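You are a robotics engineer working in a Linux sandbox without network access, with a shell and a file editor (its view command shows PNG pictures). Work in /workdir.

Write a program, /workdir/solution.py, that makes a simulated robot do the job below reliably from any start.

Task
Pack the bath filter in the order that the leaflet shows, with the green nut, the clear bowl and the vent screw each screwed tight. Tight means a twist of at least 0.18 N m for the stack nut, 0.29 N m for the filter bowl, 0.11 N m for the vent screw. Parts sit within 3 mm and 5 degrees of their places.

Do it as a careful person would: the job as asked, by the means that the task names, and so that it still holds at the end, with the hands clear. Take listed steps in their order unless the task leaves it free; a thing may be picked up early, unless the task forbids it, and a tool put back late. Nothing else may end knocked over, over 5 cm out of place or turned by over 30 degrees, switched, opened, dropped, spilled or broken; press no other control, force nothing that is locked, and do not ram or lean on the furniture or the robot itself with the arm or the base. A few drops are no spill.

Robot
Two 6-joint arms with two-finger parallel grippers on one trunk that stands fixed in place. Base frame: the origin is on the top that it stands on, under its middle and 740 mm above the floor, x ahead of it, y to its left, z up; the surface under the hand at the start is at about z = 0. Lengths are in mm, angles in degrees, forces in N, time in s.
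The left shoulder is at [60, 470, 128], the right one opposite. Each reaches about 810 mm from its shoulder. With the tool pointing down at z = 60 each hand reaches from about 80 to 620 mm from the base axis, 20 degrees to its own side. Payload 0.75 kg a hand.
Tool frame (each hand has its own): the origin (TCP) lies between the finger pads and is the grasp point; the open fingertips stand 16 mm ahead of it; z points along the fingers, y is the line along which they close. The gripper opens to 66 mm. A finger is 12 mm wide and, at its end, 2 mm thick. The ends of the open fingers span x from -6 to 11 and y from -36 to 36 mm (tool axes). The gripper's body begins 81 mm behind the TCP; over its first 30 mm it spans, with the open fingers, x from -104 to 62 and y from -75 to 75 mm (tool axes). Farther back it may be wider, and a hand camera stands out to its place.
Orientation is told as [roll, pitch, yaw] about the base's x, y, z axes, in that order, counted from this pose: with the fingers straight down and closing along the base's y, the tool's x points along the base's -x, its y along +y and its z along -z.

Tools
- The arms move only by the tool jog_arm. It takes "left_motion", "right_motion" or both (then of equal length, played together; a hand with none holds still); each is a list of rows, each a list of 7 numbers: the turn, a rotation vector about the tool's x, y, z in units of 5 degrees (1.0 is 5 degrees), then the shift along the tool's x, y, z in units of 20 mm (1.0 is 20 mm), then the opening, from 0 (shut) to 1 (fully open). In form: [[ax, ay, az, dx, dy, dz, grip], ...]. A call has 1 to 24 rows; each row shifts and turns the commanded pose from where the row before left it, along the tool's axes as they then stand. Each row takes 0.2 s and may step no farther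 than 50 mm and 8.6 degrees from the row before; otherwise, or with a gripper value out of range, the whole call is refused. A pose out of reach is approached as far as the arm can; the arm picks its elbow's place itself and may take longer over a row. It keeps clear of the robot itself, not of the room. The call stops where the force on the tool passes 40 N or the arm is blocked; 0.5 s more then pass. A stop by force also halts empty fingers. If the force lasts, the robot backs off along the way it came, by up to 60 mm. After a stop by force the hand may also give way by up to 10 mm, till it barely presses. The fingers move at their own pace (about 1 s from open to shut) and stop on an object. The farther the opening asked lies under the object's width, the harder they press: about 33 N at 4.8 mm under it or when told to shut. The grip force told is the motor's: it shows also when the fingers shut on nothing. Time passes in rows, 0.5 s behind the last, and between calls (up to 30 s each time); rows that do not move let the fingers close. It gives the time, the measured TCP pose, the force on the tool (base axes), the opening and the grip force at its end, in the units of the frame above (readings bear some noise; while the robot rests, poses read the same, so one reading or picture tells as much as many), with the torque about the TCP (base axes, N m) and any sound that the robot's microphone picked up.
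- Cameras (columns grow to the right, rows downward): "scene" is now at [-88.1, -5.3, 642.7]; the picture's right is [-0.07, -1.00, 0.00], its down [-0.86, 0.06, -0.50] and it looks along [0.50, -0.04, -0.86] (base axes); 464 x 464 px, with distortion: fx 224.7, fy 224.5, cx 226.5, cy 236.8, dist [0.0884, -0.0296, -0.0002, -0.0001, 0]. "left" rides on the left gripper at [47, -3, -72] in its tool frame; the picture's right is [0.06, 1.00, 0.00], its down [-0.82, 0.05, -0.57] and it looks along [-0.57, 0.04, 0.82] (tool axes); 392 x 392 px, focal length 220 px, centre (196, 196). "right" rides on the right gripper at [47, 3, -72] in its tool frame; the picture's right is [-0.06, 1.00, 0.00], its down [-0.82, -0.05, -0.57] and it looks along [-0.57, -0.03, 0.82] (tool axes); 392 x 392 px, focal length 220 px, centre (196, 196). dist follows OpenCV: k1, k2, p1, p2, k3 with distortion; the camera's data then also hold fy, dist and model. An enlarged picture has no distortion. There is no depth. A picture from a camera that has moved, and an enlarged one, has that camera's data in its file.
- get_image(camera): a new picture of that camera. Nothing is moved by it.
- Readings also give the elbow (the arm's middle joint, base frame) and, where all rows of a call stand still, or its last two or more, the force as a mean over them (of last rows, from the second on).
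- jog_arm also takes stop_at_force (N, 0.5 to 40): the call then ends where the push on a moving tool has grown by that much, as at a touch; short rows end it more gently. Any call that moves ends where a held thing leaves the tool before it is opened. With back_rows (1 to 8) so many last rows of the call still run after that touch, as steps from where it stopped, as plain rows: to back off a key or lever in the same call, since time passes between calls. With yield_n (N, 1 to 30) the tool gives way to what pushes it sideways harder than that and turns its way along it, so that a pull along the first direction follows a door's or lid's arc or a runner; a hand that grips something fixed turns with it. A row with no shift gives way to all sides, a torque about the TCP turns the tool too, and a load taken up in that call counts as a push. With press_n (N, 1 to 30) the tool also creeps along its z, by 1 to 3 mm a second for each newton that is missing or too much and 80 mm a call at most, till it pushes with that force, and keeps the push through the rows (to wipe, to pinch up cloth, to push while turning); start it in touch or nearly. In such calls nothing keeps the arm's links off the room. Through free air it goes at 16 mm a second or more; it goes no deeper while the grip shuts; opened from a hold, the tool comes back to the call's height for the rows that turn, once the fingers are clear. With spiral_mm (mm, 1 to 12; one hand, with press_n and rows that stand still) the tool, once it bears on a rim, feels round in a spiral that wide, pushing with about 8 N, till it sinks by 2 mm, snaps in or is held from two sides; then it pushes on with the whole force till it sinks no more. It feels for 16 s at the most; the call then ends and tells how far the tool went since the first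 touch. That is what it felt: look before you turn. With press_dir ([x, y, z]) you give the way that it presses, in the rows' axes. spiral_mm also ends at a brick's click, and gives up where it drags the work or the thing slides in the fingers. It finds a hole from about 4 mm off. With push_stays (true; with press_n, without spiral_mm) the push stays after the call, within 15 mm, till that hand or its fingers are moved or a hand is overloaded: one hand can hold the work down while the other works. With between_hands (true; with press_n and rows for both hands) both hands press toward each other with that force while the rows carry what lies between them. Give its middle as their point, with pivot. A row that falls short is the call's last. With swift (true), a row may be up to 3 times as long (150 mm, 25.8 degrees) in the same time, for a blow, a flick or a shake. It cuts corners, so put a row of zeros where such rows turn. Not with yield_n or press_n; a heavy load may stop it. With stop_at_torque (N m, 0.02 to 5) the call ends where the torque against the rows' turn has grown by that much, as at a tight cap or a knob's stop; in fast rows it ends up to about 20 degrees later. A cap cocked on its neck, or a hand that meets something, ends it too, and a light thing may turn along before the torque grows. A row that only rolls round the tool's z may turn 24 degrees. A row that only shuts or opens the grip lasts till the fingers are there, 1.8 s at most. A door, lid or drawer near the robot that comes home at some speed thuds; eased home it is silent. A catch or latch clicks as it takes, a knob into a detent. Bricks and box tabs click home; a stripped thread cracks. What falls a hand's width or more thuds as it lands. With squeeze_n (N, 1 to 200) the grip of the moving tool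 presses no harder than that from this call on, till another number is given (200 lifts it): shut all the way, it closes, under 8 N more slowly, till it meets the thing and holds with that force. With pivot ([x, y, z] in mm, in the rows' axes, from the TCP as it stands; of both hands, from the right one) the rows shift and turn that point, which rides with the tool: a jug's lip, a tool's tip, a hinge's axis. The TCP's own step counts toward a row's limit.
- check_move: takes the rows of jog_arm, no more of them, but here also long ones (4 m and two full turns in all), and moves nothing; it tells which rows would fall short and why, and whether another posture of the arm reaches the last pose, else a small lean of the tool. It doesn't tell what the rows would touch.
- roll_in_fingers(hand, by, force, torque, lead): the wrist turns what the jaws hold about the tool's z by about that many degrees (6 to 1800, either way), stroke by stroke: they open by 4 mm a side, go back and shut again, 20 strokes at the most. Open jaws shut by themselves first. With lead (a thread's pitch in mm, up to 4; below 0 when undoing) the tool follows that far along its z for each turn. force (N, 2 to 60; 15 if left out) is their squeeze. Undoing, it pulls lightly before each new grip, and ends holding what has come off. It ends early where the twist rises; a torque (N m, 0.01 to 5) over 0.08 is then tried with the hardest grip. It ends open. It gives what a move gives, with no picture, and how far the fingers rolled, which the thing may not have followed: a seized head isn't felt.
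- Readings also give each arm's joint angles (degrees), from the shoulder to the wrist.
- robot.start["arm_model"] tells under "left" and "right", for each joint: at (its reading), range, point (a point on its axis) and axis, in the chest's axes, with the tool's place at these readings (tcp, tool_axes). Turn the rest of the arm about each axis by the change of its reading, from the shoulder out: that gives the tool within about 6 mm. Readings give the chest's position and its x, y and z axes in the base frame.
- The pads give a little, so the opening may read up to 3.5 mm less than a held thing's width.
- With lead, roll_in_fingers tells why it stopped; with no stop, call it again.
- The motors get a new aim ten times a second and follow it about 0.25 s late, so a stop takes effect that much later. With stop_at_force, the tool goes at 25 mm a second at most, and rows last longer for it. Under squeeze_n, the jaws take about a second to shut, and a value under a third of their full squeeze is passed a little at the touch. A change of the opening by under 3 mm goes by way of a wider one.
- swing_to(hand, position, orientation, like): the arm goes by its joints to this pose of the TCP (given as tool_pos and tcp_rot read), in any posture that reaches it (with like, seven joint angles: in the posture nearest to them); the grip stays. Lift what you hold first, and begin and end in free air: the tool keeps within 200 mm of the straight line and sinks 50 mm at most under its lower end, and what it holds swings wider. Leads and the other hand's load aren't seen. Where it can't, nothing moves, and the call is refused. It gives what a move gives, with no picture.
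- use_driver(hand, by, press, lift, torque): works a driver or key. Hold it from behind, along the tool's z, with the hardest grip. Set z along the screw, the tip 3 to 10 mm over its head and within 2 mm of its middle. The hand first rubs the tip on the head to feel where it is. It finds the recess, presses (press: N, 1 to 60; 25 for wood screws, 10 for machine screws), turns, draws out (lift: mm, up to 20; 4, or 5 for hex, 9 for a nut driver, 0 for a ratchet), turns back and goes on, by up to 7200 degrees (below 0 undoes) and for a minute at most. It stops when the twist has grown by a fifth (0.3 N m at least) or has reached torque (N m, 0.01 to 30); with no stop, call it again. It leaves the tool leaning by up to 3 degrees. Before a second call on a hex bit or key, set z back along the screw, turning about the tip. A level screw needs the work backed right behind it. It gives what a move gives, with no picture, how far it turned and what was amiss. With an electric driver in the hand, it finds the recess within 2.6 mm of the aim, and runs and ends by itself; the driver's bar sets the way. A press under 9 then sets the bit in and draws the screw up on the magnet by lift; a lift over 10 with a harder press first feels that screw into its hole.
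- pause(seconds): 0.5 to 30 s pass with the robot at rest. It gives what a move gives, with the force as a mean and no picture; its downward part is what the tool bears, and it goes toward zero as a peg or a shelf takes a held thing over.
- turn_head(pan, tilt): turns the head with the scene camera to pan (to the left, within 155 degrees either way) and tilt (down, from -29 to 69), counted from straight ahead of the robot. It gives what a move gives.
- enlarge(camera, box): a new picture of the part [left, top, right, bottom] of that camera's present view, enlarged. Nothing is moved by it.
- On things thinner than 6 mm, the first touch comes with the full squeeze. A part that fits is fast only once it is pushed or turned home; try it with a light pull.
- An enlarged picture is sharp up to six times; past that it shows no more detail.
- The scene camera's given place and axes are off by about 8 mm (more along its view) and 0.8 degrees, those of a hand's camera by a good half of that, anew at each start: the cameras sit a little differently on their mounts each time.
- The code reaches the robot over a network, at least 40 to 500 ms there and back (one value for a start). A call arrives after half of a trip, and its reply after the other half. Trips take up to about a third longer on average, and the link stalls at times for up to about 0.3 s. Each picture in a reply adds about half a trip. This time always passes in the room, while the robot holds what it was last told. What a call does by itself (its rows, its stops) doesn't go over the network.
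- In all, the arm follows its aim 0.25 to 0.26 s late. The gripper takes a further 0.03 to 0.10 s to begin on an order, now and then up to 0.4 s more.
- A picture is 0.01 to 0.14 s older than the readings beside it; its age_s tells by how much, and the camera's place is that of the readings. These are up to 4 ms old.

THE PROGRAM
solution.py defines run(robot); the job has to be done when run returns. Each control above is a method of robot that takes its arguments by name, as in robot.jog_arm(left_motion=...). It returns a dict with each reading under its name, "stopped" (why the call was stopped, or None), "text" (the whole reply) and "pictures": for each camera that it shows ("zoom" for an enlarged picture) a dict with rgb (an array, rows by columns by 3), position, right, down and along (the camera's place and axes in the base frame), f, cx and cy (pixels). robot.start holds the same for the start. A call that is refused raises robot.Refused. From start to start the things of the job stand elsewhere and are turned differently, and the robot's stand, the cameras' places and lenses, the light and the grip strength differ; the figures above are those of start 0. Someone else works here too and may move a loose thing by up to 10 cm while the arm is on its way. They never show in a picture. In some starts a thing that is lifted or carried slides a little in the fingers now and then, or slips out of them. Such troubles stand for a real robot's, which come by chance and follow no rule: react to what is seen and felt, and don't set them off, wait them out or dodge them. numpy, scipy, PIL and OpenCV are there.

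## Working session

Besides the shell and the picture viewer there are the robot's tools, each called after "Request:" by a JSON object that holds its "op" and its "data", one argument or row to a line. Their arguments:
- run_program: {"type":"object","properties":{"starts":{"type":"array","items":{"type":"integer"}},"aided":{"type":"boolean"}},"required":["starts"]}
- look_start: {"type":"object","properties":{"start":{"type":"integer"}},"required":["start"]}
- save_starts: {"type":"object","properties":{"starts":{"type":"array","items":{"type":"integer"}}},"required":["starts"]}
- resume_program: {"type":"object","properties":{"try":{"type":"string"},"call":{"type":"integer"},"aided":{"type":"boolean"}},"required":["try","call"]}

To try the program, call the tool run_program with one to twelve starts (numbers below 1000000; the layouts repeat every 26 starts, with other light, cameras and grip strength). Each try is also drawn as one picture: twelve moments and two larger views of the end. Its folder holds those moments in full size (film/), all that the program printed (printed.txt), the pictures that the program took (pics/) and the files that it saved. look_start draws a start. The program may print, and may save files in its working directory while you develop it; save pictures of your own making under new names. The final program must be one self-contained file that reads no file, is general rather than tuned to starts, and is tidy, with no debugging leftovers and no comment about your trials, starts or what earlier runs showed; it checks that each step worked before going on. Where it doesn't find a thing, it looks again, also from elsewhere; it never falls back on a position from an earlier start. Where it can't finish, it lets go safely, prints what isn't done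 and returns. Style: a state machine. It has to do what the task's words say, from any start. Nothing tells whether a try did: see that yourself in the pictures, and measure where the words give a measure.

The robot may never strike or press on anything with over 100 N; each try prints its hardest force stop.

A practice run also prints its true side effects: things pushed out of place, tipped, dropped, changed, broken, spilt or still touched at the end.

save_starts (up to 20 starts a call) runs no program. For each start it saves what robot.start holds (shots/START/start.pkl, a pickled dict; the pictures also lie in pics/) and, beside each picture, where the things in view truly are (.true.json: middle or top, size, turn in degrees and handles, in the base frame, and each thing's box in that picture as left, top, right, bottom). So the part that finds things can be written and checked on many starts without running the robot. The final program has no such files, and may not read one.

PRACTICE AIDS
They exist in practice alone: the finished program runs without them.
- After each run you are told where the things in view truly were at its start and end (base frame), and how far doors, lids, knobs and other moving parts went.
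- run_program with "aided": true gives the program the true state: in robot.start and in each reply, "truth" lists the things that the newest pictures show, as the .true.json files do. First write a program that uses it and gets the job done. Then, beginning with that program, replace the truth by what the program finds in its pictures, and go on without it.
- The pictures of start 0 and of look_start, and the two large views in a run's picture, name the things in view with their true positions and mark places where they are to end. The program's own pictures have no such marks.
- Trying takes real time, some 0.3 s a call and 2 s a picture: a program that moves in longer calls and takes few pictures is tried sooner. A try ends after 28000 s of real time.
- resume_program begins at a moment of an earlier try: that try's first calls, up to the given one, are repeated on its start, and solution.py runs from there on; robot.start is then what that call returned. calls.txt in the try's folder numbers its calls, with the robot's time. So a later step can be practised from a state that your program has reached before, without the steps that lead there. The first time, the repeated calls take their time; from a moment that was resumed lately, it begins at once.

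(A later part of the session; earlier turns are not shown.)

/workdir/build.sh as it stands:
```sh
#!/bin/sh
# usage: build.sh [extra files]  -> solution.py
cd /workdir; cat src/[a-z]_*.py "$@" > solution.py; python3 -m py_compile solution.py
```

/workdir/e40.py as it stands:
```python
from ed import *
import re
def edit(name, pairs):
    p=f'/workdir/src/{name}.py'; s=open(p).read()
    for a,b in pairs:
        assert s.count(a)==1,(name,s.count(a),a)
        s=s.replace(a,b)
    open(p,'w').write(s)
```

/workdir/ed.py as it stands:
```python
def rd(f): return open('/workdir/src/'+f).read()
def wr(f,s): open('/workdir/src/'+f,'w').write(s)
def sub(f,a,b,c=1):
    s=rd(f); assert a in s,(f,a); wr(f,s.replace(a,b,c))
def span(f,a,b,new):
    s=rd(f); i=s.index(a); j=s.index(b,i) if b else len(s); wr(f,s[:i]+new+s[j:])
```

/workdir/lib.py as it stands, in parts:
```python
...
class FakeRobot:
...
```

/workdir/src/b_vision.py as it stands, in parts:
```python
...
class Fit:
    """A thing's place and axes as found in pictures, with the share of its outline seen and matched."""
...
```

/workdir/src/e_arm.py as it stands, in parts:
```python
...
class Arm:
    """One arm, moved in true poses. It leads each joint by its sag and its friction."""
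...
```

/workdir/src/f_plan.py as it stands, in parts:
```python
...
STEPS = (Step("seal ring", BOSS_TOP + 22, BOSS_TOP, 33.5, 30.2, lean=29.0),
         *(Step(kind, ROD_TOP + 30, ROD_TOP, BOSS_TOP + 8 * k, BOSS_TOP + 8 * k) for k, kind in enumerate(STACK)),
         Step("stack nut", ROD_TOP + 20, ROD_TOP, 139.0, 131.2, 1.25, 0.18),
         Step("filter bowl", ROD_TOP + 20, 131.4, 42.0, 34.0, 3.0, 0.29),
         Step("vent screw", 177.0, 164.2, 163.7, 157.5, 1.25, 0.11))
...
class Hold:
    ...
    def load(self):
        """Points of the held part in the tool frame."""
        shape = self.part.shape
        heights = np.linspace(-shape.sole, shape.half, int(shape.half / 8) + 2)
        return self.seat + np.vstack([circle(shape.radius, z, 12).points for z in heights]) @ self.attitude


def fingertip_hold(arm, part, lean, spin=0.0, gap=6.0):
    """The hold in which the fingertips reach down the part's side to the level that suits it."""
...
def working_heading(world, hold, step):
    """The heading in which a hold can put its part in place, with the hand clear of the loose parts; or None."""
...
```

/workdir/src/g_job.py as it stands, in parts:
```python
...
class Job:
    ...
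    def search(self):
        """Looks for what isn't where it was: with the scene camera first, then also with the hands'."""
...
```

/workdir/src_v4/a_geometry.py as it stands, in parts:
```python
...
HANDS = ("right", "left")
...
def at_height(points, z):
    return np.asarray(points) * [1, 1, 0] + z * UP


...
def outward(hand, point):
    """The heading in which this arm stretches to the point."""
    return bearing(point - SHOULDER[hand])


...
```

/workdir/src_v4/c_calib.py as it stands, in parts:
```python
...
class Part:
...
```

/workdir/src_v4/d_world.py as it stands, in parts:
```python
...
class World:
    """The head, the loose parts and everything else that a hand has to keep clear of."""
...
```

```bash
cd /workdir && python3 - <<'EOF'
import json,glob
for f in glob.glob('/workdir/shots/8/pics/*.true.json'):
    d=json.load(open(f)); print(f,[k for k in d],[(t['name'],t['centre']) for t in d['things'] if 'disc' not in t['name'] and 'pad' not in t['name']], {k:v for k,v in d.items() if k!='things'})
EOF
grep -n "365" t_head.py t*.py an*.py | head -5
```

```text
/workdir/shots/8/pics/000_scene.true.json ['time_s', 'things'] [('seal ring', [475.0, 150.0, 14.0]), ('stack nut', [361.0, 208.0, 7.0]), ('filter bowl', [291.0, -35.0, 65.0]), ('vent screw', [311.0, -107.0, 11.0]), ('trial strip', [299.0, 342.0, 14.0])] {'time_s': 0.0}
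/workdir/shots/8/pics/000_right.true.json ['time_s', 'things'] [('seal ring', [475.0, 150.0, 14.0]), ('stack nut', [361.0, 208.0, 7.0]), ('filter bowl', [291.0, -35.0, 65.0]), ('vent screw', [311.0, -107.0, 11.0]), ('trial strip', [299.0, 342.0, 14.0])] {'time_s': 0.0}
/workdir/shots/8/pics/000_left.true.json ['time_s', 'things'] [('seal ring', [475.0, 150.0, 14.0]), ('stack nut', [361.0, 208.0, 7.0]), ('filter bowl', [291.0, -35.0, 65.0]), ('vent screw', [311.0, -107.0, 11.0]), ('trial strip', [299.0, 342.0, 14.0])] {'time_s': 0.0}
```

```bash
cd /workdir && cat > t16.py <<'EOF'
from lib import *
import json,re
heads={}
for f in sorted(glob.glob('/workdir/runs/*/log.txt')):
    s=int(f.split('start')[1].split('/')[0])%26
    for l in open(f):
        m=re.search(r'misfit .* head \[(.*?)\]',l)
        if m: heads[s]=np.array([float(x) for x in m.group(1).split()])
for s in range(26):
    d=json.load(open(glob.glob(f'/workdir/shots/{s}/pics/*scene.true.json')[0]))
    st=pickle.load(open(f'/workdir/shots/{s}/start.pkl','rb'))
    T={t['name']:t for t in d['things']}
    if 'filter bowl' not in T: print(s,'no bowl');continue
    b=np.array(T['filter bowl']['centre'])
    if s not in heads: print(s,'no head',b);continue
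    head=Fit('head',at_height(heads[s],0),np.eye(3),1,1)
    w=World(head,[])
    w.parts=[Part('filter bowl',b)]
    arms=[Arm(FakeRobot(st),h) for h in HANDS]
    out=[]
    for k in (0,1,3,5,8):
        step=STEPS[k]
        for a in arms:
            h=fingertip_hold(a,Part(step.kind,np.array([0,0,14.])),step.lean)
            hd=working_heading(w,h,step)
            out.append('--' if hd is None else '%d'%round(hd-outward(a.hand,head.centre)))
        out.append('|')
    print(s,head.centre[:2].round(),(b-head.centre)[:2].round(),' '.join(out))
EOF
python3 t16.py
```

```text
0 [368. -53.] [  87. -181.] 0 0 | 0 0 | 0 0 | 0 0 | 0 0 |
1 [ 313. -150.] [  -3. -265.] 0 -- | 0 -- | 0 -- | 0 -- | 0 -- |
2 [369. -50.] [-184. -191.] 0 0 | 0 0 | 0 0 | 0 0 | 0 0 |
3 [314.   1.] [ -68. -201.] 0 0 | 0 0 | 0 0 | 0 0 | 0 0 |
4 [319.   4.] [ -40. -203.] 0 0 | 0 0 | 0 0 | 0 0 | 0 0 |
5 [367. -46.] [ 107. -178.] 0 0 | 0 0 | 0 0 | 0 0 | 0 0 |
6 [363.  -0.] [ -14. -249.] 0 0 | 0 0 | 0 0 | 0 0 | 0 0 |
7 no head [ 460. -259.   65.]
8 [368.   2.] [-77. -37.] -- -30 | -- -20 | -- -20 | -- -20 | 0 0 |
9 no head [ 435. -367.   65.]
10 no head [ 474. -203.   65.]
11 [368. -53.] [  61. -259.] 0 0 | 0 0 | 0 0 | 0 0 | 0 0 |
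12 no head [ 396. -177.   65.]
13 no head [ 436. -315.   65.]
14 [316.   1.] [-246. -263.] 0 0 | 0 0 | 0 0 | 0 0 | 0 0 |
15 no head [ 428. -264.   65.]
16 no head [ 400. -288.   65.]
17 no head [475.  18.  65.]
18 no head [288. -38.  65.]
19 no head [ 469. -218.   65.]
20 no head [ 479. -312.   65.]
21 no head [ 472. -211.   65.]
22 [368. -58.] [ 90. -91.] 0 0 | 0 0 | 0 0 | 0 0 | 0 0 |
23 no head [459. -52.  65.]
24 no head [ 494. -335.   65.]
25 no head [ 390. -341.   65.]
```

```bash
cd /workdir && python3 - <<'EOF'
from e40 import edit
edit('f_plan',[('[:1 if step.pitch else 7]','[:1 if step.pitch else 9]')])
EOF
./build.sh devrun.py
```

```text
(no output)
```

Request:
{"op": "run_program", "data": {
  "starts": [1,4,6,7,9,10,12,13,15,16,17,18]
}}

```text
start 1: the program ran to its end; ended at 1369 s after 790 calls; force stops 0; side effects: none; picture: runs/040_start1/film.png
truly, at the start (base frame, mm): seal ring middle [425.0, 0.0, 14.0], turned -90.0 degrees; grid disc middle [494.0, 132.0, 4.0], turned 112.0 degrees; felt pad middle [132.0, -92.0, 4.0], turned 54.0 degrees; grid disc middle [285.0, 20.0, 4.0], turned 83.0 degrees; carbon pad middle [267.0, -48.0, 4.0], turned 95.0 degrees; grid disc middle [364.0, 89.0, 4.0], turned 127.0 degrees; felt pad middle [44.0, -340.0, 4.0], turned 151.0 degrees; grid disc middle [197.0, 88.0, 4.0], turned -84.0 degrees; carbon pad middle [426.0, -99.0, 4.0], turned 149.0 degrees; grid disc middle [389.0, -270.0, 4.0], turned 36.0 degrees; felt pad middle [211.0, -401.0, 4.0], turned 52.0 degrees; press disc middle [277.0, -294.0, 4.0], turned 27.0 degrees; stack nut middle [229.0, -127.0, 7.0], turned -9.0 degrees; filter bowl middle [310.0, -415.0, 65.0], turned 109.0 degrees; vent screw middle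 [391.0, -346.0, 11.0], turned 66.0 degrees; trial rack middle [305.0, 430.0, 70.0], turned -90.0 degrees
truly, at the end (base frame, mm): seal ring middle [315.0, -149.0, 32.0], turned -113.0 degrees; grid disc middle [314.0, -150.0, 112.0], turned 77.0 degrees; felt pad middle [315.0, -150.0, 56.0], turned 29.0 degrees; grid disc middle [315.0, -150.0, 64.0], turned 71.0 degrees; carbon pad middle [315.0, -150.0, 72.0], turned 80.0 degrees; grid disc middle [315.0, -150.0, 96.0], turned 117.0 degrees; felt pad middle [315.0, -150.0, 120.0], turned -61.0 degrees; grid disc middle [315.0, -151.0, 80.0], turned -106.0 degrees; carbon pad middle [315.0, -150.0, 104.0], turned 167.0 degrees; grid disc middle [316.0, -150.0, 48.0], turned 56.0 degrees; felt pad middle [315.0, -150.0, 88.0], turned -171.0 degrees; press disc middle [315.0, -150.0, 128.0], turned 50.0 degrees; stack nut middle [315.0, -150.0, 138.0], turned 175.0 degrees; filter bowl middle [315.0, -150.0, 99.0], turned 132.0 degrees; vent screw middle [315.0, -150.0, 168.0], turned 37.0 degrees; trial rack middle [305.0, 430.0, 70.0], turned -90.0 degrees
The filter is packed, and its nut, bowl and vent screw are tight.
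ended at step 15

start 4: the program did not end by itself; ended at 179 s after 92 calls; force stops 0; side effects: filter grid is still touched; picture: runs/040_start4/film.png
truly, at the start (base frame, mm): seal ring middle [425.0, 150.0, 14.0], turned -90.0 degrees; grid disc middle [191.0, 218.0, 4.0], turned 0.0 degrees; felt pad middle [444.0, -256.0, 4.0], turned 136.0 degrees; grid disc middle [260.0, 88.0, 4.0], turned -2.0 degrees; carbon pad middle [383.0, -176.0, 4.0], turned 106.0 degrees; grid disc middle [436.0, 4.0, 4.0], turned -77.0 degrees; felt pad middle [327.0, -346.0, 4.0], turned -2.0 degrees; grid disc middle [176.0, 143.0, 4.0], turned -16.0 degrees; carbon pad middle [73.0, -197.0, 4.0], turned 95.0 degrees; grid disc middle [380.0, 226.0, 4.0], turned -137.0 degrees; felt pad middle [171.0, -154.0, 4.0], turned -130.0 degrees; press disc middle [427.0, -72.0, 4.0], turned 93.0 degrees; stack nut middle [237.0, -126.0, 7.0], turned 103.0 degrees; filter bowl middle [279.0, -199.0, 65.0], turned 90.0 degrees; vent screw middle [332.0, 150.0, 11.0], turned 14.0 degrees; trial strip middle [249.0, 342.0, 14.0], turned -93.0 degrees
truly, at the end (base frame, mm): seal ring middle [314.0, 1.0, 32.0], turned -77.0 degrees; grid disc middle [191.0, 218.0, 4.0], turned 0.0 degrees; felt pad middle [444.0, -256.0, 4.0], turned 136.0 degrees; grid disc middle [260.0, 88.0, 4.0], turned -2.0 degrees; carbon pad middle [383.0, -176.0, 4.0], turned 106.0 degrees; grid disc middle [316.0, -4.0, 185.0], turned -83.0 degrees; grid disc middle [176.0, 143.0, 4.0], turned -16.0 degrees; carbon pad middle [73.0, -197.0, 4.0], turned 95.0 degrees; grid disc middle [380.0, 226.0, 4.0], turned -137.0 degrees; felt pad middle [171.0, -154.0, 4.0],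 turned -130.0 degrees; press disc middle [427.0, -72.0, 4.0], turned 93.0 degrees; stack nut middle [237.0, -126.0, 7.0], turned 103.0 degrees; filter bowl middle [279.0, -199.0, 65.0], turned 90.0 degrees; vent screw middle [332.0, 150.0, 11.0], turned 14.0 degrees; filter leaflet middle [586.0, 33.0, 133.0], turned -89.0 degrees; trial strip middle [283.0, 345.0, 14.0], turned -89.0 degrees

start 6: the program ran to its end; ended at 1386 s after 746 calls; force stops 2, the hardest at 49 N; side effects: none; picture: runs/040_start6/film.png
truly, at the start (base frame, mm): seal ring middle [475.0, 150.0, 14.0], turned -90.0 degrees; grid disc middle [382.0, 175.0, 4.0], turned -40.0 degrees; felt pad middle [256.0, -268.0, 4.0], turned 136.0 degrees; grid disc middle [160.0, 221.0, 4.0], turned 114.0 degrees; carbon pad middle [71.0, -84.0, 4.0], turned -42.0 degrees; grid disc middle [129.0, 102.0, 4.0], turned 122.0 degrees; felt pad middle [232.0, -140.0, 4.0], turned -121.0 degrees; grid disc middle [151.0, -71.0, 4.0], turned -59.0 degrees; carbon pad middle [442.0, -98.0, 4.0], turned -22.0 degrees; grid disc middle [239.0, 184.0, 4.0], turned -74.0 degrees; felt pad middle [222.0, 22.0, 4.0], turned -3.0 degrees; press disc middle [454.0, -207.0, 4.0], turned 39.0 degrees; stack nut middle [484.0, 253.0, 7.0], turned 111.0 degrees; filter bowl middle [349.0, -249.0, 65.0], turned 112.0 degrees; vent screw middle [277.0, 87.0, 11.0], turned -51.0 degrees; trial strip middle [367.0, 347.0, 14.0], turned -95.0 degrees
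truly, at the end (base frame, mm): seal ring middle [365.0, 1.0, 32.0], turned -70.0 degrees; grid disc middle [365.0, 0.0, 80.0], turned -55.0 degrees; felt pad middle [365.0, -1.0, 120.0], turned 126.0 degrees; grid disc middle [365.0, 0.0, 96.0], turned 114.0 degrees; carbon pad middle [366.0, 0.0, 104.0], turned -63.0 degrees; grid disc middle [366.0, 0.0, 48.0], turned 79.0 degrees; felt pad middle [365.0, 0.0, 88.0], turned -105.0 degrees; grid disc middle [364.0, 0.0, 112.0], turned -33.0 degrees; carbon pad middle [365.0, 0.0, 72.0], turned -10.0 degrees; grid disc middle [365.0, -1.0, 64.0], turned -73.0 degrees; felt pad middle [365.0, 0.0, 56.0], turned -11.0 degrees; press disc middle [365.0, 0.0, 127.0], turned -9.0 degrees; stack nut middle [365.0, 0.0, 138.0], turned -50.0 degrees; filter bowl middle [365.0, 0.0, 99.0], turned 114.0 degrees; vent screw middle [365.0, 0.0, 168.0], turned -163.0 degrees; rectifier middle [285.0, -635.0, 59.0], turned -90.0 degrees
The filter is packed, and its nut, bowl and vent screw are tight.
ended at step 15

start 7: the program ran to its end; ended at 1475 s after 724 calls; force stops 0; side effects: none; picture: runs/040_start7/film.png
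truly, at the start (base frame, mm): seal ring middle [475.0, 100.0, 14.0], turned -90.0 degrees; grid disc middle [147.0, -84.0, 4.0], turned 179.0 degrees; felt pad middle [183.0, -165.0, 4.0], turned -138.0 degrees; grid disc middle [405.0, 181.0, 4.0], turned 77.0 degrees; carbon pad middle [320.0, -238.0, 4.0], turned -72.0 degrees; grid disc middle [464.0, -129.0, 4.0], turned -163.0 degrees; felt pad middle [187.0, 22.0, 4.0], turned -179.0 degrees; grid disc middle [396.0, -168.0, 4.0], turned -81.0 degrees; carbon pad middle [248.0, -241.0, 4.0], turned 116.0 degrees; grid disc middle [367.0, 77.0, 4.0], turned 174.0 degrees; felt pad middle [290.0, -320.0, 4.0], turned 79.0 degrees; press disc middle [492.0, -359.0, 4.0], turned 85.0 degrees; stack nut middle [201.0, 180.0, 7.0], turned -11.0 degrees; filter bowl middle [460.0, -259.0, 65.0], turned 13.0 degrees; vent screw middle [283.0, -117.0, 11.0], turned -10.0 degrees; trial strip middle [333.0, 295.0, 14.0], turned -89.0 degrees
truly, at the end (base frame, mm): seal ring middle [365.0, -50.0, 32.0], turned -68.0 degrees; grid disc middle [365.0, -50.0, 48.0], turned 166.0 degrees; felt pad middle [365.0, -50.0, 88.0], turned -124.0 degrees; grid disc middle [366.0, -50.0, 80.0], turned 53.0 degrees; carbon pad middle [365.0, -50.0, 72.0], turned -53.0 degrees; grid disc middle [365.0, -50.0, 112.0], turned -168.0 degrees; felt pad middle [365.0, -50.0, 56.0], turned 169.0 degrees; grid disc middle [365.0, -50.0, 96.0], turned -58.0 degrees; carbon pad middle [365.0, -50.0, 104.0], turned 99.0 degrees; grid disc middle [365.0, -50.0, 64.0], turned 167.0 degrees; felt pad middle [364.0, -50.0, 120.0], turned 77.0 degrees; press disc middle [364.0, -50.0, 128.0], turned 121.0 degrees; stack nut middle [365.0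, -50.0, 139.0], turned 159.0 degrees; filter bowl middle [365.0, -50.0, 99.0], turned 17.0 degrees; vent screw middle [365.0, -50.0, 168.0], turned -157.0 degrees; trial rack middle [355.0, 530.0, 70.0], turned -90.0 degrees
The filter is packed, and its nut, bowl and vent screw are tight.
ended at step 15

start 9: the program ran to its end; ended at 1476 s after 746 calls; force stops 0; side effects: none; picture: runs/040_start9/film.png
truly, at the start (base frame, mm): seal ring middle [475.0, 100.0, 14.0], turned -90.0 degrees; grid disc middle [231.0, 147.0, 4.0], turned 56.0 degrees; felt pad middle [238.0, -236.0, 4.0], turned 90.0 degrees; grid disc middle [248.0, -12.0, 4.0], turned 163.0 degrees; carbon pad middle [304.0, -228.0, 4.0], turned -17.0 degrees; grid disc middle [319.0, -134.0, 4.0], turned -2.0 degrees; felt pad middle [413.0, -174.0, 4.0], turned -170.0 degrees; grid disc middle [131.0, 101.0, 4.0], turned -117.0 degrees; carbon pad middle [420.0, -276.0, 4.0], turned 90.0 degrees; grid disc middle [432.0, 228.0, 4.0], turned 126.0 degrees; felt pad middle [137.0, -159.0, 4.0], turned 98.0 degrees; press disc middle [459.0, -95.0, 4.0], turned -27.0 degrees; stack nut middle [374.0, 93.0, 7.0], turned 158.0 degrees; filter bowl middle [435.0, -367.0, 65.0], turned -24.0 degrees; vent screw middle [282.0, 69.0, 11.0], turned 0.0 degrees; trial strip middle [299.0, 292.0, 14.0], turned -93.0 degrees
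truly, at the end (base frame, mm): seal ring middle [365.0, -51.0, 32.0], turned -76.0 degrees; grid disc middle [366.0, -50.0, 80.0], turned 35.0 degrees; felt pad middle [365.0, -51.0, 88.0], turned 74.0 degrees; grid disc middle [365.0, -51.0, 48.0], turned 150.0 degrees; carbon pad middle [365.0, -50.0, 72.0], turned -16.0 degrees; grid disc middle [365.0, -50.0, 64.0], turned -4.0 degrees; felt pad middle [365.0, -50.0, 120.0], turned -149.0 degrees; grid disc middle [365.0, -50.0, 96.0], turned -148.0 degrees; carbon pad middle [365.0, -51.0, 104.0], turned 157.0 degrees; grid disc middle [365.0, -50.0, 112.0], turned 141.0 degrees; felt pad middle [365.0, -51.0, 56.0], turned 121.0 degrees; press disc middle [365.0, -50.0, 128.0], turned -77.0 degrees; stack nut middle [365.0, -50.0, 139.0], turned -23.0 degrees; filter bowl middle [365.0, -50.0, 99.0], turned -9.0 degrees; vent screw middle [365.0, -50.0, 168.0], turned -115.0 degrees; trial rack middle [355.0, 530.0, 70.0], turned -90.0 degrees
The filter is packed, and its nut, bowl and vent screw are tight.
ended at step 15

start 10: the program ran to its end; ended at 1594 s after 749 calls; force stops 0; side effects: none; picture: runs/040_start10/film.png
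truly, at the start (base frame, mm): seal ring middle [475.0, 100.0, 14.0], turned -90.0 degrees; grid disc middle [383.0, 91.0, 4.0], turned 140.0 degrees; felt pad middle [279.0, -149.0, 4.0], turned 10.0 degrees; grid disc middle [381.0, 171.0, 4.0], turned 61.0 degrees; carbon pad middle [398.0, -340.0, 4.0], turned -97.0 degrees; grid disc middle [287.0, 156.0, 4.0], turned 68.0 degrees; felt pad middle [161.0, -218.0, 4.0], turned 129.0 degrees; grid disc middle [287.0, 22.0, 4.0], turned 69.0 degrees; carbon pad middle [386.0, -207.0, 4.0], turned -58.0 degrees; grid disc middle [162.0, 131.0, 4.0], turned 167.0 degrees; felt pad middle [176.0, -100.0, 4.0], turned -63.0 degrees; press disc middle [239.0, -217.0, 4.0], turned -80.0 degrees; stack nut middle [467.0, -3.0, 7.0], turned 153.0 degrees; filter bowl middle [474.0, -203.0, 65.0], turned -84.0 degrees; vent screw middle [310.0, 88.0, 11.0], turned -148.0 degrees; trial strip middle [299.0, 292.0, 14.0], turned -93.0 degrees
truly, at the end (base frame, mm): seal ring middle [365.0, -50.0, 32.0], turned -69.0 degrees; grid disc middle [365.0, -50.0, 64.0], turned 133.0 degrees; felt pad middle [365.0, -50.0, 88.0], turned 8.0 degrees; grid disc middle [365.0, -50.0, 112.0], turned 52.0 degrees; carbon pad middle [365.0, -50.0, 104.0], turned -62.0 degrees; grid disc middle [365.0, -50.0, 80.0], turned 50.0 degrees; felt pad middle [365.0, -50.0, 120.0], turned 105.0 degrees; grid disc middle [365.0, -50.0, 48.0], turned 53.0 degrees; carbon pad middle [366.0, -50.0, 72.0], turned -66.0 degrees; grid disc middle [365.0, -50.0, 96.0], turned 123.0 degrees; felt pad middle [365.0, -50.0, 56.0], turned -81.0 degrees; press disc middle [365.0, -51.0, 128.0], turned -91.0 degrees; stack nut middle [365.0, -50.0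, 139.0], turned -42.0 degrees; filter bowl middle [365.0, -50.0, 99.0], turned -122.0 degrees; vent screw middle [365.0, -50.0, 168.0], turned 98.0 degrees; trial rack middle [355.0, 530.0, 70.0], turned -90.0 degrees
The filter is packed, and its nut, bowl and vent screw are tight.
ended at step 15

start 12: the program ran to its end; ended at 969 s after 519 calls; force stops 0; side effects: none; picture: runs/040_start12/film.png
truly, at the start (base frame, mm): seal ring middle [425.0, 150.0, 14.0], turned -90.0 degrees; grid disc middle [124.0, 134.0, 4.0], turned 100.0 degrees; felt pad middle [119.0, -73.0, 4.0], turned -147.0 degrees; grid disc middle [325.0, 182.0, 4.0], turned 78.0 degrees; carbon pad middle [283.0, -327.0, 4.0], turned 139.0 degrees; grid disc middle [223.0, 211.0, 4.0], turned 141.0 degrees; felt pad middle [157.0, -241.0, 4.0], turned -164.0 degrees; grid disc middle [231.0, 142.0, 4.0], turned -94.0 degrees; carbon pad middle [202.0, 59.0, 4.0], turned 49.0 degrees; grid disc middle [423.0, 21.0, 4.0], turned 140.0 degrees; felt pad middle [303.0, -120.0, 4.0], turned -48.0 degrees; press disc middle [376.0, -89.0, 4.0], turned -83.0 degrees; stack nut middle [336.0, 118.0, 7.0], turned -60.0 degrees; filter bowl middle [396.0, -177.0, 65.0], turned 103.0 degrees; vent screw middle [113.0, -136.0, 11.0], turned 140.0 degrees; trial strip middle [317.0, 347.0, 14.0], turned -95.0 degrees
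truly, at the end (base frame, mm): seal ring middle [315.0, 0.0, 32.0], turned -72.0 degrees; grid disc middle [315.0, 0.0, 48.0], turned 82.0 degrees; felt pad middle [315.0, 0.0, 88.0], turned -166.0 degrees; grid disc middle [315.0, -1.0, 80.0], turned 51.0 degrees; carbon pad middle [283.0, -327.0, 4.0], turned 139.0 degrees; grid disc middle [223.0, 211.0, 4.0], turned 141.0 degrees; felt pad middle [315.0, 0.0, 96.0], turned 173.0 degrees; grid disc middle [315.0, 0.0, 64.0], turned -102.0 degrees; carbon pad middle [315.0, 0.0, 72.0], turned 36.0 degrees; grid disc middle [423.0, 21.0, 4.0], turned 140.0 degrees; felt pad middle [315.0, 0.0, 56.0], turned -53.0 degrees; press disc middle [376.0, -89.0, 4.0], turned -83.0 degrees; stack nut middle [336.0, 118.0, 7.0], turned -60.0 degrees; filter bowl middle [396.0, -177.0, 65.0], turned 103.0 degrees; vent screw middle [113.0, -136.0, 11.0], turned 140.0 degrees; rectifier middle [235.0, -635.0, 59.0], turned -90.0 degrees
Not done: felt pad, grid disc, carbon pad, grid disc, felt pad, press disc, stack nut, filter bowl, vent screw
ended at step 6

start 13: the program ran to its end; ended at 1509 s after 832 calls; force stops 0; side effects: none; picture: runs/040_start13/film.png
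truly, at the start (base frame, mm): seal ring middle [475.0, 100.0, 14.0], turned -90.0 degrees; grid disc middle [395.0, 151.0, 4.0], turned 44.0 degrees; felt pad middle [245.0, -24.0, 4.0], turned 45.0 degrees; grid disc middle [314.0, 194.0, 4.0], turned 12.0 degrees; carbon pad middle [240.0, -157.0, 4.0], turned -167.0 degrees; grid disc middle [208.0, 142.0, 4.0], turned -82.0 degrees; felt pad middle [158.0, -108.0, 4.0], turned 138.0 degrees; grid disc middle [348.0, -191.0, 4.0], turned 20.0 degrees; carbon pad middle [290.0, -342.0, 4.0], turned -68.0 degrees; grid disc middle [136.0, 159.0, 4.0], turned -82.0 degrees; felt pad middle [92.0, -198.0, 4.0], turned -61.0 degrees; press disc middle [488.0, 15.0, 4.0], turned 93.0 degrees; stack nut middle [471.0, -131.0, 7.0], turned 14.0 degrees; filter bowl middle [436.0, -315.0, 65.0], turned -121.0 degrees; vent screw middle [285.0, 86.0, 11.0], turned 9.0 degrees; trial strip middle [299.0, 292.0, 14.0], turned -93.0 degrees
truly, at the end (base frame, mm): seal ring middle [365.0, -49.0, 32.0], turned -70.0 degrees; grid disc middle [366.0, -50.0, 96.0], turned 30.0 degrees; felt pad middle [365.0, -50.0, 88.0], turned 31.0 degrees; grid disc middle [365.0, -50.0, 80.0], turned 1.0 degrees; carbon pad middle [365.0, -50.0, 72.0], turned -156.0 degrees; grid disc middle [365.0, -50.0, 64.0], turned -104.0 degrees; felt pad middle [365.0, -49.0, 56.0], turned 156.0 degrees; grid disc middle [365.0, -50.0, 48.0], turned 31.0 degrees; carbon pad middle [365.0, -49.0, 104.0], turned -56.0 degrees; grid disc middle [365.0, -49.0, 112.0], turned -108.0 degrees; felt pad middle [365.0, -49.0, 120.0], turned -37.0 degrees; press disc middle [365.0, -50.0, 128.0], turned 75.0 degrees; stack nut middle [365.0, -50.0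, 139.0], turned -174.0 degrees; filter bowl middle [365.0, -50.0, 99.0], turned -108.0 degrees; vent screw middle [365.0, -50.0, 168.0], turned -97.0 degrees; trial rack middle [355.0, 530.0, 70.0], turned -90.0 degrees
The filter is packed, and its nut, bowl and vent screw are tight.
ended at step 15

start 15: the program ran to its end; ended at 1605 s after 719 calls; force stops 1, the hardest at 40 N; side effects: none; picture: runs/040_start15/film.png
truly, at the start (base frame, mm): seal ring middle [475.0, 100.0, 14.0], turned -90.0 degrees; grid disc middle [210.0, 109.0, 4.0], turned -176.0 degrees; felt pad middle [292.0, 77.0, 4.0], turned 126.0 degrees; grid disc middle [395.0, 94.0, 4.0], turned 80.0 degrees; carbon pad middle [222.0, -19.0, 4.0], turned -21.0 degrees; grid disc middle [403.0, -186.0, 4.0], turned -133.0 degrees; felt pad middle [112.0, -61.0, 4.0], turned -37.0 degrees; grid disc middle [512.0, 241.0, 4.0], turned 114.0 degrees; carbon pad middle [344.0, -260.0, 4.0], turned -103.0 degrees; grid disc middle [363.0, 193.0, 4.0], turned -25.0 degrees; felt pad middle [125.0, -183.0, 4.0], turned 1.0 degrees; press disc middle [233.0, -311.0, 4.0], turned 70.0 degrees; stack nut middle [260.0, -212.0, 7.0], turned -22.0 degrees; filter bowl middle [428.0, -264.0, 65.0], turned -88.0 degrees; vent screw middle [464.0, 1.0, 11.0], turned -1.0 degrees; trial strip middle [299.0, 292.0, 14.0], turned -93.0 degrees
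truly, at the end (base frame, mm): seal ring middle [365.0, -50.0, 32.0], turned -75.0 degrees; grid disc middle [365.0, -49.0, 64.0], turned 166.0 degrees; felt pad middle [365.0, -50.0, 56.0], turned 122.0 degrees; grid disc middle [365.0, -50.0, 48.0], turned 77.0 degrees; carbon pad middle [365.0, -50.0, 72.0], turned -61.0 degrees; grid disc middle [365.0, -50.0, 112.0], turned -78.0 degrees; felt pad middle [365.0, -49.0, 88.0], turned -59.0 degrees; grid disc middle [365.0, -51.0, 80.0], turned 96.0 degrees; carbon pad middle [365.0, -51.0, 104.0], turned -104.0 degrees; grid disc middle [365.0, -51.0, 96.0], turned -51.0 degrees; felt pad middle [365.0, -50.0, 120.0], turned -21.0 degrees; press disc middle [365.0, -50.0, 128.0], turned 52.0 degrees; stack nut middle [365.0, -50.0, 139.0], turned 172.0 degrees; filter bowl middle [365.0, -50.0, 99.0], turned -74.0 degrees; vent screw middle [365.0, -50.0, 168.0], turned -102.0 degrees; trial rack middle [355.0, 530.0, 70.0], turned -90.0 degrees
The filter is packed, and its nut, bowl and vent screw are tight.
ended at step 15

start 16: the program ran to its end; ended at 1668 s after 766 calls; force stops 0; side effects: none; picture: runs/040_start16/film.png
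truly, at the start (base frame, mm): seal ring middle [425.0, 0.0, 14.0], turned -90.0 degrees; grid disc middle [161.0, 68.0, 4.0], turned -100.0 degrees; felt pad middle [408.0, -116.0, 4.0], turned 147.0 degrees; grid disc middle [410.0, -197.0, 4.0], turned 97.0 degrees; carbon pad middle [419.0, -488.0, 4.0], turned -8.0 degrees; grid disc middle [190.0, -24.0, 4.0], turned -69.0 degrees; felt pad middle [406.0, -402.0, 4.0], turned 70.0 degrees; grid disc middle [256.0, -250.0, 4.0], turned 113.0 degrees; carbon pad middle [74.0, -258.0, 4.0], turned -173.0 degrees; grid disc middle [298.0, 19.0, 4.0], turned 36.0 degrees; felt pad middle [183.0, -117.0, 4.0], turned -153.0 degrees; press disc middle [279.0, -334.0, 4.0], turned 23.0 degrees; stack nut middle [241.0, -472.0, 7.0], turned -59.0 degrees; filter bowl middle [400.0, -288.0, 65.0], turned 94.0 degrees; vent screw middle [322.0, -232.0, 11.0], turned 114.0 degrees; trial rack middle [305.0, 430.0, 70.0], turned -90.0 degrees
truly, at the end (base frame, mm): seal ring middle [315.0, -150.0, 32.0], turned -114.0 degrees; grid disc middle [315.0, -150.0, 80.0], turned -114.0 degrees; felt pad middle [315.0, -150.0, 120.0], turned -48.0 degrees; grid disc middle [315.0, -150.0, 112.0], turned -2.0 degrees; carbon pad middle [315.0, -151.0, 72.0], turned 45.0 degrees; grid disc middle [315.0, -150.0, 48.0], turned -91.0 degrees; felt pad middle [315.0, -150.0, 56.0], turned 116.0 degrees; grid disc middle [315.0, -150.0, 96.0], turned 107.0 degrees; carbon pad middle [315.0, -151.0, 104.0], turned 103.0 degrees; grid disc middle [315.0, -150.0, 64.0], turned 30.0 degrees; felt pad middle [315.0, -150.0, 88.0], turned -110.0 degrees; press disc middle [315.0, -150.0, 128.0], turned 31.0 degrees; stack nut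 middle [315.0, -150.0, 138.0], turned 157.0 degrees; filter bowl middle [315.0, -150.0, 99.0], turned 102.0 degrees; vent screw middle [315.0, -150.0, 168.0], turned -17.0 degrees; trial rack middle [305.0, 430.0, 70.0], turned -90.0 degrees
The filter is packed, and its nut, bowl and vent screw are tight.
ended at step 15

start 17: the program ran to its end; ended at 1527 s after 982 calls; force stops 1, the hardest at 48 N; side effects: none; picture: runs/040_start17/film.png
truly, at the start (base frame, mm): seal ring middle [475.0, 100.0, 14.0], turned -90.0 degrees; grid disc middle [308.0, 60.0, 4.0], turned 58.0 degrees; felt pad middle [116.0, -197.0, 4.0], turned 31.0 degrees; grid disc middle [549.0, 213.0, 4.0], turned -136.0 degrees; carbon pad middle [132.0, -277.0, 4.0], turned -165.0 degrees; grid disc middle [169.0, 162.0, 4.0], turned 161.0 degrees; felt pad middle [285.0, -178.0, 4.0], turned -149.0 degrees; grid disc middle [382.0, 151.0, 4.0], turned 155.0 degrees; carbon pad middle [426.0, -358.0, 4.0], turned -98.0 degrees; grid disc middle [380.0, 62.0, 4.0], turned 84.0 degrees; felt pad middle [118.0, -47.0, 4.0], turned 141.0 degrees; press disc middle [467.0, -133.0, 4.0], turned -82.0 degrees; stack nut middle [182.0, -104.0, 7.0], turned -26.0 degrees; filter bowl middle [475.0, 18.0, 65.0], turned 174.0 degrees; vent screw middle [375.0, 91.0, 10.0], turned -86.0 degrees; trial strip middle [299.0, 292.0, 14.0], turned -93.0 degrees
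truly, at the end (base frame, mm): seal ring middle [365.0, -51.0, 32.0], turned -69.0 degrees; grid disc middle [365.0, -50.0, 112.0], turned -161.0 degrees; carbon pad middle [365.0, -50.0, 104.0], turned 121.0 degrees; felt pad middle [365.0, -50.0, 120.0], turned -155.0 degrees; grid disc middle [365.0, -50.0, 96.0], turned 88.0 degrees; press disc middle [365.0, -50.0, 128.0], turned -62.0 degrees; stack nut middle [365.0, -50.0, 139.0], turned 104.0 degrees; filter bowl middle [476.0, 16.0, 65.0], turned 176.0 degrees; vent screw middle [379.0, 95.0, 10.0], turned -65.0 degrees; trial rack middle [355.0, 530.0, 70.0], turned -90.0 degrees; rack hanger middle [235.0, 530.0, 66.0], turned -88.0 degrees; thumb nut middle [235.0, 380.0, 7.0], turned -90.0 degrees; rectifier middle [285.0, -685.0, 59.0], turned -90.0 degrees; trial strip middle [265.0, 292.0, 14.0], turned -93.0 degrees; trial strip middle [299.0, 292.0, 14.0], turned -93.0 degrees; trial strip middle [333.0, 295.0, 14.0], turned -89.0 degrees
Not done: filter bowl, vent screw
ended at step 13

start 18: the program ran to its end; ended at 18 s after 28 calls; force stops 0; side effects: none; picture: runs/040_start18/film.png
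truly, at the start (base frame, mm): seal ring middle [475.0, 100.0, 14.0], turned -90.0 degrees; grid disc middle [157.0, -34.0, 4.0], turned 151.0 degrees; felt pad middle [422.0, -371.0, 4.0], turned 105.0 degrees; grid disc middle [200.0, 81.0, 4.0], turned 70.0 degrees; carbon pad middle [382.0, -253.0, 4.0], turned -32.0 degrees; grid disc middle [364.0, 123.0, 4.0], turned 19.0 degrees; felt pad middle [466.0, -97.0, 4.0], turned 51.0 degrees; grid disc middle [254.0, -159.0, 4.0], turned -107.0 degrees; carbon pad middle [254.0, -231.0, 4.0], turned -21.0 degrees; grid disc middle [159.0, -136.0, 4.0], turned 148.0 degrees; felt pad middle [291.0, -368.0, 4.0], turned 97.0 degrees; press disc middle [455.0, -233.0, 4.0], turned -161.0 degrees; stack nut middle [446.0, 14.0, 7.0], turned -170.0 degrees; filter bowl middle [288.0, -38.0, 65.0], turned -59.0 degrees; vent screw middle [372.0, -175.0, 11.0], turned 151.0 degrees; trial strip middle [265.0, 292.0, 14.0], turned -93.0 degrees
truly, at the end (base frame, mm): seal ring middle [475.0, 100.0, 14.0], turned -90.0 degrees; grid disc middle [157.0, -34.0, 4.0], turned 151.0 degrees; felt pad middle [422.0, -371.0, 4.0], turned 105.0 degrees; grid disc middle [200.0, 81.0, 4.0], turned 70.0 degrees; carbon pad middle [382.0, -253.0, 4.0], turned -32.0 degrees; grid disc middle [364.0, 123.0, 4.0], turned 19.0 degrees; felt pad middle [466.0, -97.0, 4.0], turned 51.0 degrees; grid disc middle [254.0, -159.0, 4.0], turned -107.0 degrees; carbon pad middle [254.0, -231.0, 4.0], turned -21.0 degrees; grid disc middle [159.0, -136.0, 4.0], turned 148.0 degrees; felt pad middle [291.0, -368.0, 4.0], turned 97.0 degrees; press disc middle [455.0, -233.0, 4.0], turned -161.0 degrees; stack nut middle [446.0, 14.0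, 7.0], turned -170.0 degrees; filter bowl middle [288.0, -38.0, 65.0], turned -59.0 degrees; vent screw middle [372.0, -175.0, 11.0], turned 151.0 degrees; trial rack middle [355.0, 530.0, 70.0], turned -90.0 degrees
Not done: seal ring, grid disc, felt pad, grid disc, carbon pad, grid disc, felt pad, grid disc, carbon pad, grid disc, felt pad, press disc, stack nut, filter bowl, vent screw
ended at step 0
```

```bash
cd /workdir; python3 dig.py 040 | cut -c1-900; echo; tail -8 runs/040_start4/log.txt; cat runs/040_start4/printed.txt; tail -3 runs/040_start4/calls.txt | cut -c1-300; tail -2 runs/040_start4/replies.txt | cut -c1-300; cat runs/040_start18/log.txt
```

```text
040_start1 align5@233 set_aside9@350 set_aside10@412 ODD[set_aside10@417] ODD[set_aside10@419]
    tw {12: '0.15 0.19 0.32 0.30 0.42', 13: '0.10 0.04 0.08 0.75', 14: '0.20 0.20 0.33'} placed {0: (-0.46, 0.59), 11: (-2.49, 0.92), 12: (0.24, 0.67), 13: (-0.74, 0.4), 14: (-1.2, 0.56)}
040_start4 
    tw {} placed {0: (-0.47, 0.6)}
040_start6 search1@84 align1@114 STOP[lower4@220:F] STOP[start_thread14@670:F]
    tw {12: '0.30 0.24 0.06 0.08 0.39', 13: '0.06 0.57', 14: '0.35'} placed {0: (-0.26, 0.55), 6: (0.36, 0.52), 11: (-2.27, 0.88), 12: (-0.25, 0.76), 13: (0.45, 0.44), 14: (-0.62, 0.5)}
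040_start7 align7@270 set_aside12@408
    tw {12: '0.47', 13: '0.69', 14: '0.24 0.28'} placed {0: (-0.04, 0.56), 12: (-0.2, 0.54), 13: (0.05, 0.51), 14: (-0.23, 0.54)}
040_start9 set_aside12@420 held13@560=['0.76', '-0.74', '4.', '0.48', '0.57', '0.47'] set_aside14@631
    tw {12: '0.22 0.02 0.13 0.29 0.41', 13: '0.65', 14: '0.24 0.26 0.22 0.22 0.46'} placed {0: (-1.05, 0.5), 3: (-3.39, 0.88), 7: (-4.38, 0.92), 8: (-2.11, 0.94), 9: (-2.44, 0.9), 11: (-3.54, 0.88), 12: (-0.57, 0.59), 13: (-0.11, 0.53), 14: (-0.2, 0.48)}
040_start10 align0@72 held1@109=['-3.22', '-0.63', '3.23', '2.21', '0.64', '0.32'] align5@242 held9@357=['-5.56', '-0.54', '4.36', '2.18', '0.68', '0.30'] set_aside12@437 held13@581=['-2.54', '0.63', '1.82', '1.14', '0.54', '0.47'] set_aside14@645
    tw {12: '0.43', 13: '0.60', 14: '0.18 0.30'} placed {0: (-0.51, 0.51), 3: (-2.06, 0.92), 7: (-2.34, 0.94), 12: (-0.33, 0.53), 13: (0.33, 0.6), 14: (0.43, 0.52)}
040_start12 align2@132 lost6@273 search6@275 align6@294 inspect6@325 lost6@327 search6@329 search6@339 search6@384 search6@429 search6@474 search6@519 give_up6@519
    tw {} placed {0: (-0.61, 0.62), 6: (1.1, 0.31)}
040_start13 align0@72 held0@77=['0.71', '0.11', '-0.26', '7.17', '0.77', '0.71'] align2@154 align2@167 align2@181 align4@255 align8@401 held11@500=['-5.55', '0.2', '-4.6', '1.30', '0.84', '0.49'] STOP[lower11@508:opped in row 3 (right hand): the held thing left t] set_aside14@727
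    tw {12: '0.43', 13: '0.81', 14: '0.43'} placed {0: (-0.15, 0.6), 7: (-3.21, 0.88), 11: (-2.02, 0.92), 12: (2.24, 0.6), 13: (0.61, 0.37), 14: (-0.45, 0.55)}
040_start15 align5@215 held13@527=['-4.09', '-1.46', '-7.92', '1.73', '0.66', '0.45'] STOP[lower13@537:F] set_aside14@613
    tw {12: '0.46', 13: '0.67', 14: '0.20 0.23 0.24 0.34'} placed {0: (-0.37, 0.57), 7: (-3.18, 0.83), 12: (1.26, 0.62), 13: (0.31, 0.35), 14: (-1.69, 0.47)}
040_start16 align2@142 set_aside9@356 set_aside14@658
    tw {12: '0.43', 13: '0.54', 14: '0.23 0.24 0.29'} placed {0: (0.38, 0.46), 12: (0.32, 0.76), 13: (0.56, 0.44), 14: (-0.56, 0.67)}
040_start17 align4@189 align6@271 STOP[lower6@285:F] set_aside9@365 align12@490 align12@509 align12@529 align12@547 align12@566 align12@586 align12@603 align12@623 align12@639 align12@659 align12@676 align12@692 set_aside13@820 set_aside13@833 set_aside13@847 set_aside13@863 set_aside13@879 set_aside13@894 set_aside13@909 set_aside13@923 set_aside13@936 set_aside13@949 set_aside13@962 set_aside13@975 give_up13@981
    tw {12: '0.45'} placed {0: (0.11, 0.55), 7: (-2.39, 0.92), 11: (-2.31, 0.88), 12: (2.07, 0.42)}
040_start18 survey0@12 survey0@20 survey0@28 give_up0@28
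    tw {} placed {}

  84    0.0 == grasp 1
  86    0.0 rod ([ 0.28 -0.24 -1.47], 1.00, 0.79) [v8]
  87  162.7   sink [0.68 0.02 0.48]
  87  162.7   centre [0.68 0.02 0.48]
  87  162.7 force [1.3 0.5 6.8]
  88  164.6 shut 37.80 [5.85 4.75 0.55]
  89  168.2 == carry 1
  90  174.5 == align 1
90 174.5 s jog_arm
91 178.5 s jog_arm
92 178.7 s get_image
91 jog_arm {'right_motion': 16} right_tool_pos=[231.3, -159.2, 177.1] right_tcp_rot=[-4.5, -42.3, 66.7] right_force=[1.3, 1.3, 6.2] right_moment=[-0.23, 0.18, -0.03] right_width=66.1 right_grip_force=0.1 right_joint angles=[61.8, -22.8, 0.0, 132.9, -2.6, 27.5, -1.3]
92 get_image {'camera': 'left'} 
   0    0.0 == survey 0
  12    0.0 == survey 0
  20    0.0 == survey 0
  28    0.0 == survey 0
  28    0.0 == give_up 0
```

```bash
cd /workdir && tail -8 runs/040_start4/replies.txt | cut -c1-330; ls -la --time-style=full-iso runs/040_start4 | tail -22; ls -la --time-style=full-iso runs/040_start4/pics | tail -4; free -g; nproc; dmesg 2>/dev/null | tail -5; grep -h " shut " runs/040*/log.txt | awk '{gsub(/[\[\]]/," "); d=sqrt($5*$5+$6*$6); if (d>3) print}' | head -20
```

```text
85 jog_arm {'left_motion': 4} left_tool_pos=[436.3, 9.4, 28.5] left_tcp_rot=[-0.2, -22.5, -52.0] left_force=[1.4, -1.3, 4.4] left_moment=[0.29, 0.2, 0.01] left_width=53.9 left_grip_force=0.0 left_joint angles=[50.5, 39.9, 0.0, 71.0, 1.0, 46.7, -2.1]
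86 get_image {'camera': 'left'} 
87 jog_arm {'left_motion': 2} left_tool_pos=[435.0, 10.9, 17.7] left_tcp_rot=[-0.2, -22.5, -52.0] left_force=[1.3, 0.5, 6.8] left_moment=[0.26, 0.31, -0.08] left_width=53.9 left_grip_force=0.0 left_joint angles=[50.5, 40.4, 0.0, 72.3, 1.0, 44.9, -2.1]
88 jog_arm {'left_motion': 1} left_tool_pos=[429.6, 5.8, 17.6] left_tcp_rot=[-0.3, -22.7, -52.2] left_force=[2.4, -4.7, 6.7] left_mean force=[2.0, -3.34, 6.38] left_moment=[0.31, 0.29, -0.03] left_width=37.8 left_grip_force=24.0 left_joint angles=[51.2, 40.4, 0.0, 72.4, 1.0, 44.5, -1.7]
89 jog_arm {'left_motion': 4} left_tool_pos=[435.9, 10.3, 63.7] left_tcp_rot=[0.0, -22.7, -51.9] left_force=[2.0, -3.1, -8.0] left_moment=[-0.21, -0.29, -0.01] left_width=37.8 left_grip_force=23.9 left_joint angles=[50.5, 37.1, 0.0, 69.0, 0.7, 51.2, -1.8]
90 jog_arm {'left_motion': 17} left_tool_pos=[315.2, 5.5, 197.8] left_tcp_rot=[-0.4, -22.9, -62.3] left_force=[8.8, -15.3, 3.3] left_moment=[0.31, 0.08, 0.01] left_width=37.8 left_grip_force=24.0 left_joint angles=[60.8, 18.8, 0.0, 73.4, 1.1, 65.1, -1.8]
91 jog_arm {'right_motion': 16} right_tool_pos=[231.3, -159.2, 177.1] right_tcp_rot=[-4.5, -42.3, 66.7] right_force=[1.3, 1.3, 6.2] right_moment=[-0.23, 0.18, -0.03] right_width=66.1 right_grip_force=0.1 right_joint angles=[61.8, -22.8, 0.0, 132.9, -2.6, 27.5, -1.3]
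92 get_image {'camera': 'left'} 
-rw-r--r--  1 agent agent 1868762 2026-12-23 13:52:45.019964768 +0000 s0078_choose.pkl
-rw-r--r--  1 agent agent 1868664 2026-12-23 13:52:53.947964367 +0000 s0082_approach.pkl
-rw-r--r--  1 agent agent 1868660 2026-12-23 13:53:23.239963052 +0000 s0084_grasp.pkl
-rw-r--r--  1 agent agent 1868655 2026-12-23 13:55:12.651958138 +0000 s0089_carry.pkl
-rw-r--r--  1 agent agent 1868655 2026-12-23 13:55:37.259957033 +0000 s0090_align.pkl
-rw-r--r--  1 agent agent   98836 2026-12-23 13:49:27.283864014 +0000 solution.py
-rw-r--r--  1 agent agent  118302 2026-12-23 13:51:57.447966904 +0000 v001.jpg
-rw-r--r--  1 agent agent  462332 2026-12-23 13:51:57.452568059 +0000 v001.pkl
-rw-r--r--  1 agent agent  115687 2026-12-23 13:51:59.711966803 +0000 v002.jpg
-rw-r--r--  1 agent agent  462332 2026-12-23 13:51:59.716995369 +0000 v002.pkl
-rw-r--r--  1 agent agent  107712 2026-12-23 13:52:26.211965613 +0000 v003.jpg
-rw-r--r--  1 agent agent  462515 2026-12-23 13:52:26.215734284 +0000 v003.pkl
-rw-r--r--  1 agent agent  114023 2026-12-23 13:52:26.259965611 +0000 v004.jpg
-rw-r--r--  1 agent agent  462516 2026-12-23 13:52:26.264240672 +0000 v004.pkl
-rw-r--r--  1 agent agent   91180 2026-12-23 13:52:43.599964832 +0000 v005.jpg
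-rw-r--r--  1 agent agent  462332 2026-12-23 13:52:43.603964832 +0000 v005.pkl
-rw-r--r--  1 agent agent  100734 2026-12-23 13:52:43.643964830 +0000 v006.jpg
-rw-r--r--  1 agent agent  462333 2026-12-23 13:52:43.648289640 +0000 v006.pkl
-rw-r--r--  1 agent agent  105642 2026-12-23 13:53:18.019963286 +0000 v007.jpg
-rw-r--r--  1 agent agent  462332 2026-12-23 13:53:22.771963073 +0000 v007.pkl
-rw-r--r--  1 agent agent  104588 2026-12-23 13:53:46.067962026 +0000 v008.jpg
-rw-r--r--  1 agent agent  462332 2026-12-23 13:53:49.279961882 +0000 v008.pkl
-rw-r--r-- 1 agent agent    195 1970-01-01 00:00:00.000000000 +0000 106_left.json
-rw-r--r-- 1 agent agent 182328 1970-01-01 00:00:00.000000000 +0000 106_left.png
-rw-r--r-- 1 agent agent    195 1970-01-01 00:00:00.000000000 +0000 114_left.json
-rw-r--r-- 1 agent agent 188131 1970-01-01 00:00:00.000000000 +0000 114_left.png
               total        used        free      shared  buff/cache   available
Mem:               3           0           2           0           0           3
Swap:              0           0           0
2
 130  214.6 shut 37.80   4.45 -0.23 -1.09 
 161  256.8 shut 38.40   3.98 -0.87  0.81 
 349  495.3 shut 38.10  2.61 3.53 0.35 
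 431  590.0 shut 37.80  -1.74 -4.48 -3.23 
 228  429.0 shut 40.80   3.24 -1.78  1.08 
  86  196.5 shut 38.40   2.82 -1.36  1.09 
 139  248.7 shut 40.60   4.82  2.53 -1.34 
 240  374.8 shut 40.80   5.26  1.46 -0.92 
 430  627.0 shut 39.00   6.84 -0.46  0.56 
 493  716.5 shut 40.80  -3.46 -2.93 -6.08 
  86  209.7 shut 37.60   6.08 -5.26  0.15 
 120  263.9 shut 38.80   5.18 -2.87 -0.36 
 146  309.8 shut 37.60   5.43 -1.52 -0.45 
 176  361.7 shut 40.80   4.66 -1.32 -0.17 
 248  473.5 shut 38.80   6.01 -1.33 -0.53 
 201  391.3 shut 40.80   0.55 -3.85  0.17 
 371  684.5 shut 40.50  -2.03 -3.56 -1.64 
 402  740.4 shut 40.50  -2.83  1.66 -0.58 
 430  790.4 shut 38.10  -5.4  -2.96 -3.02 
 149  259.9 shut 40.30  -6.69 -0.3   0.62 
```

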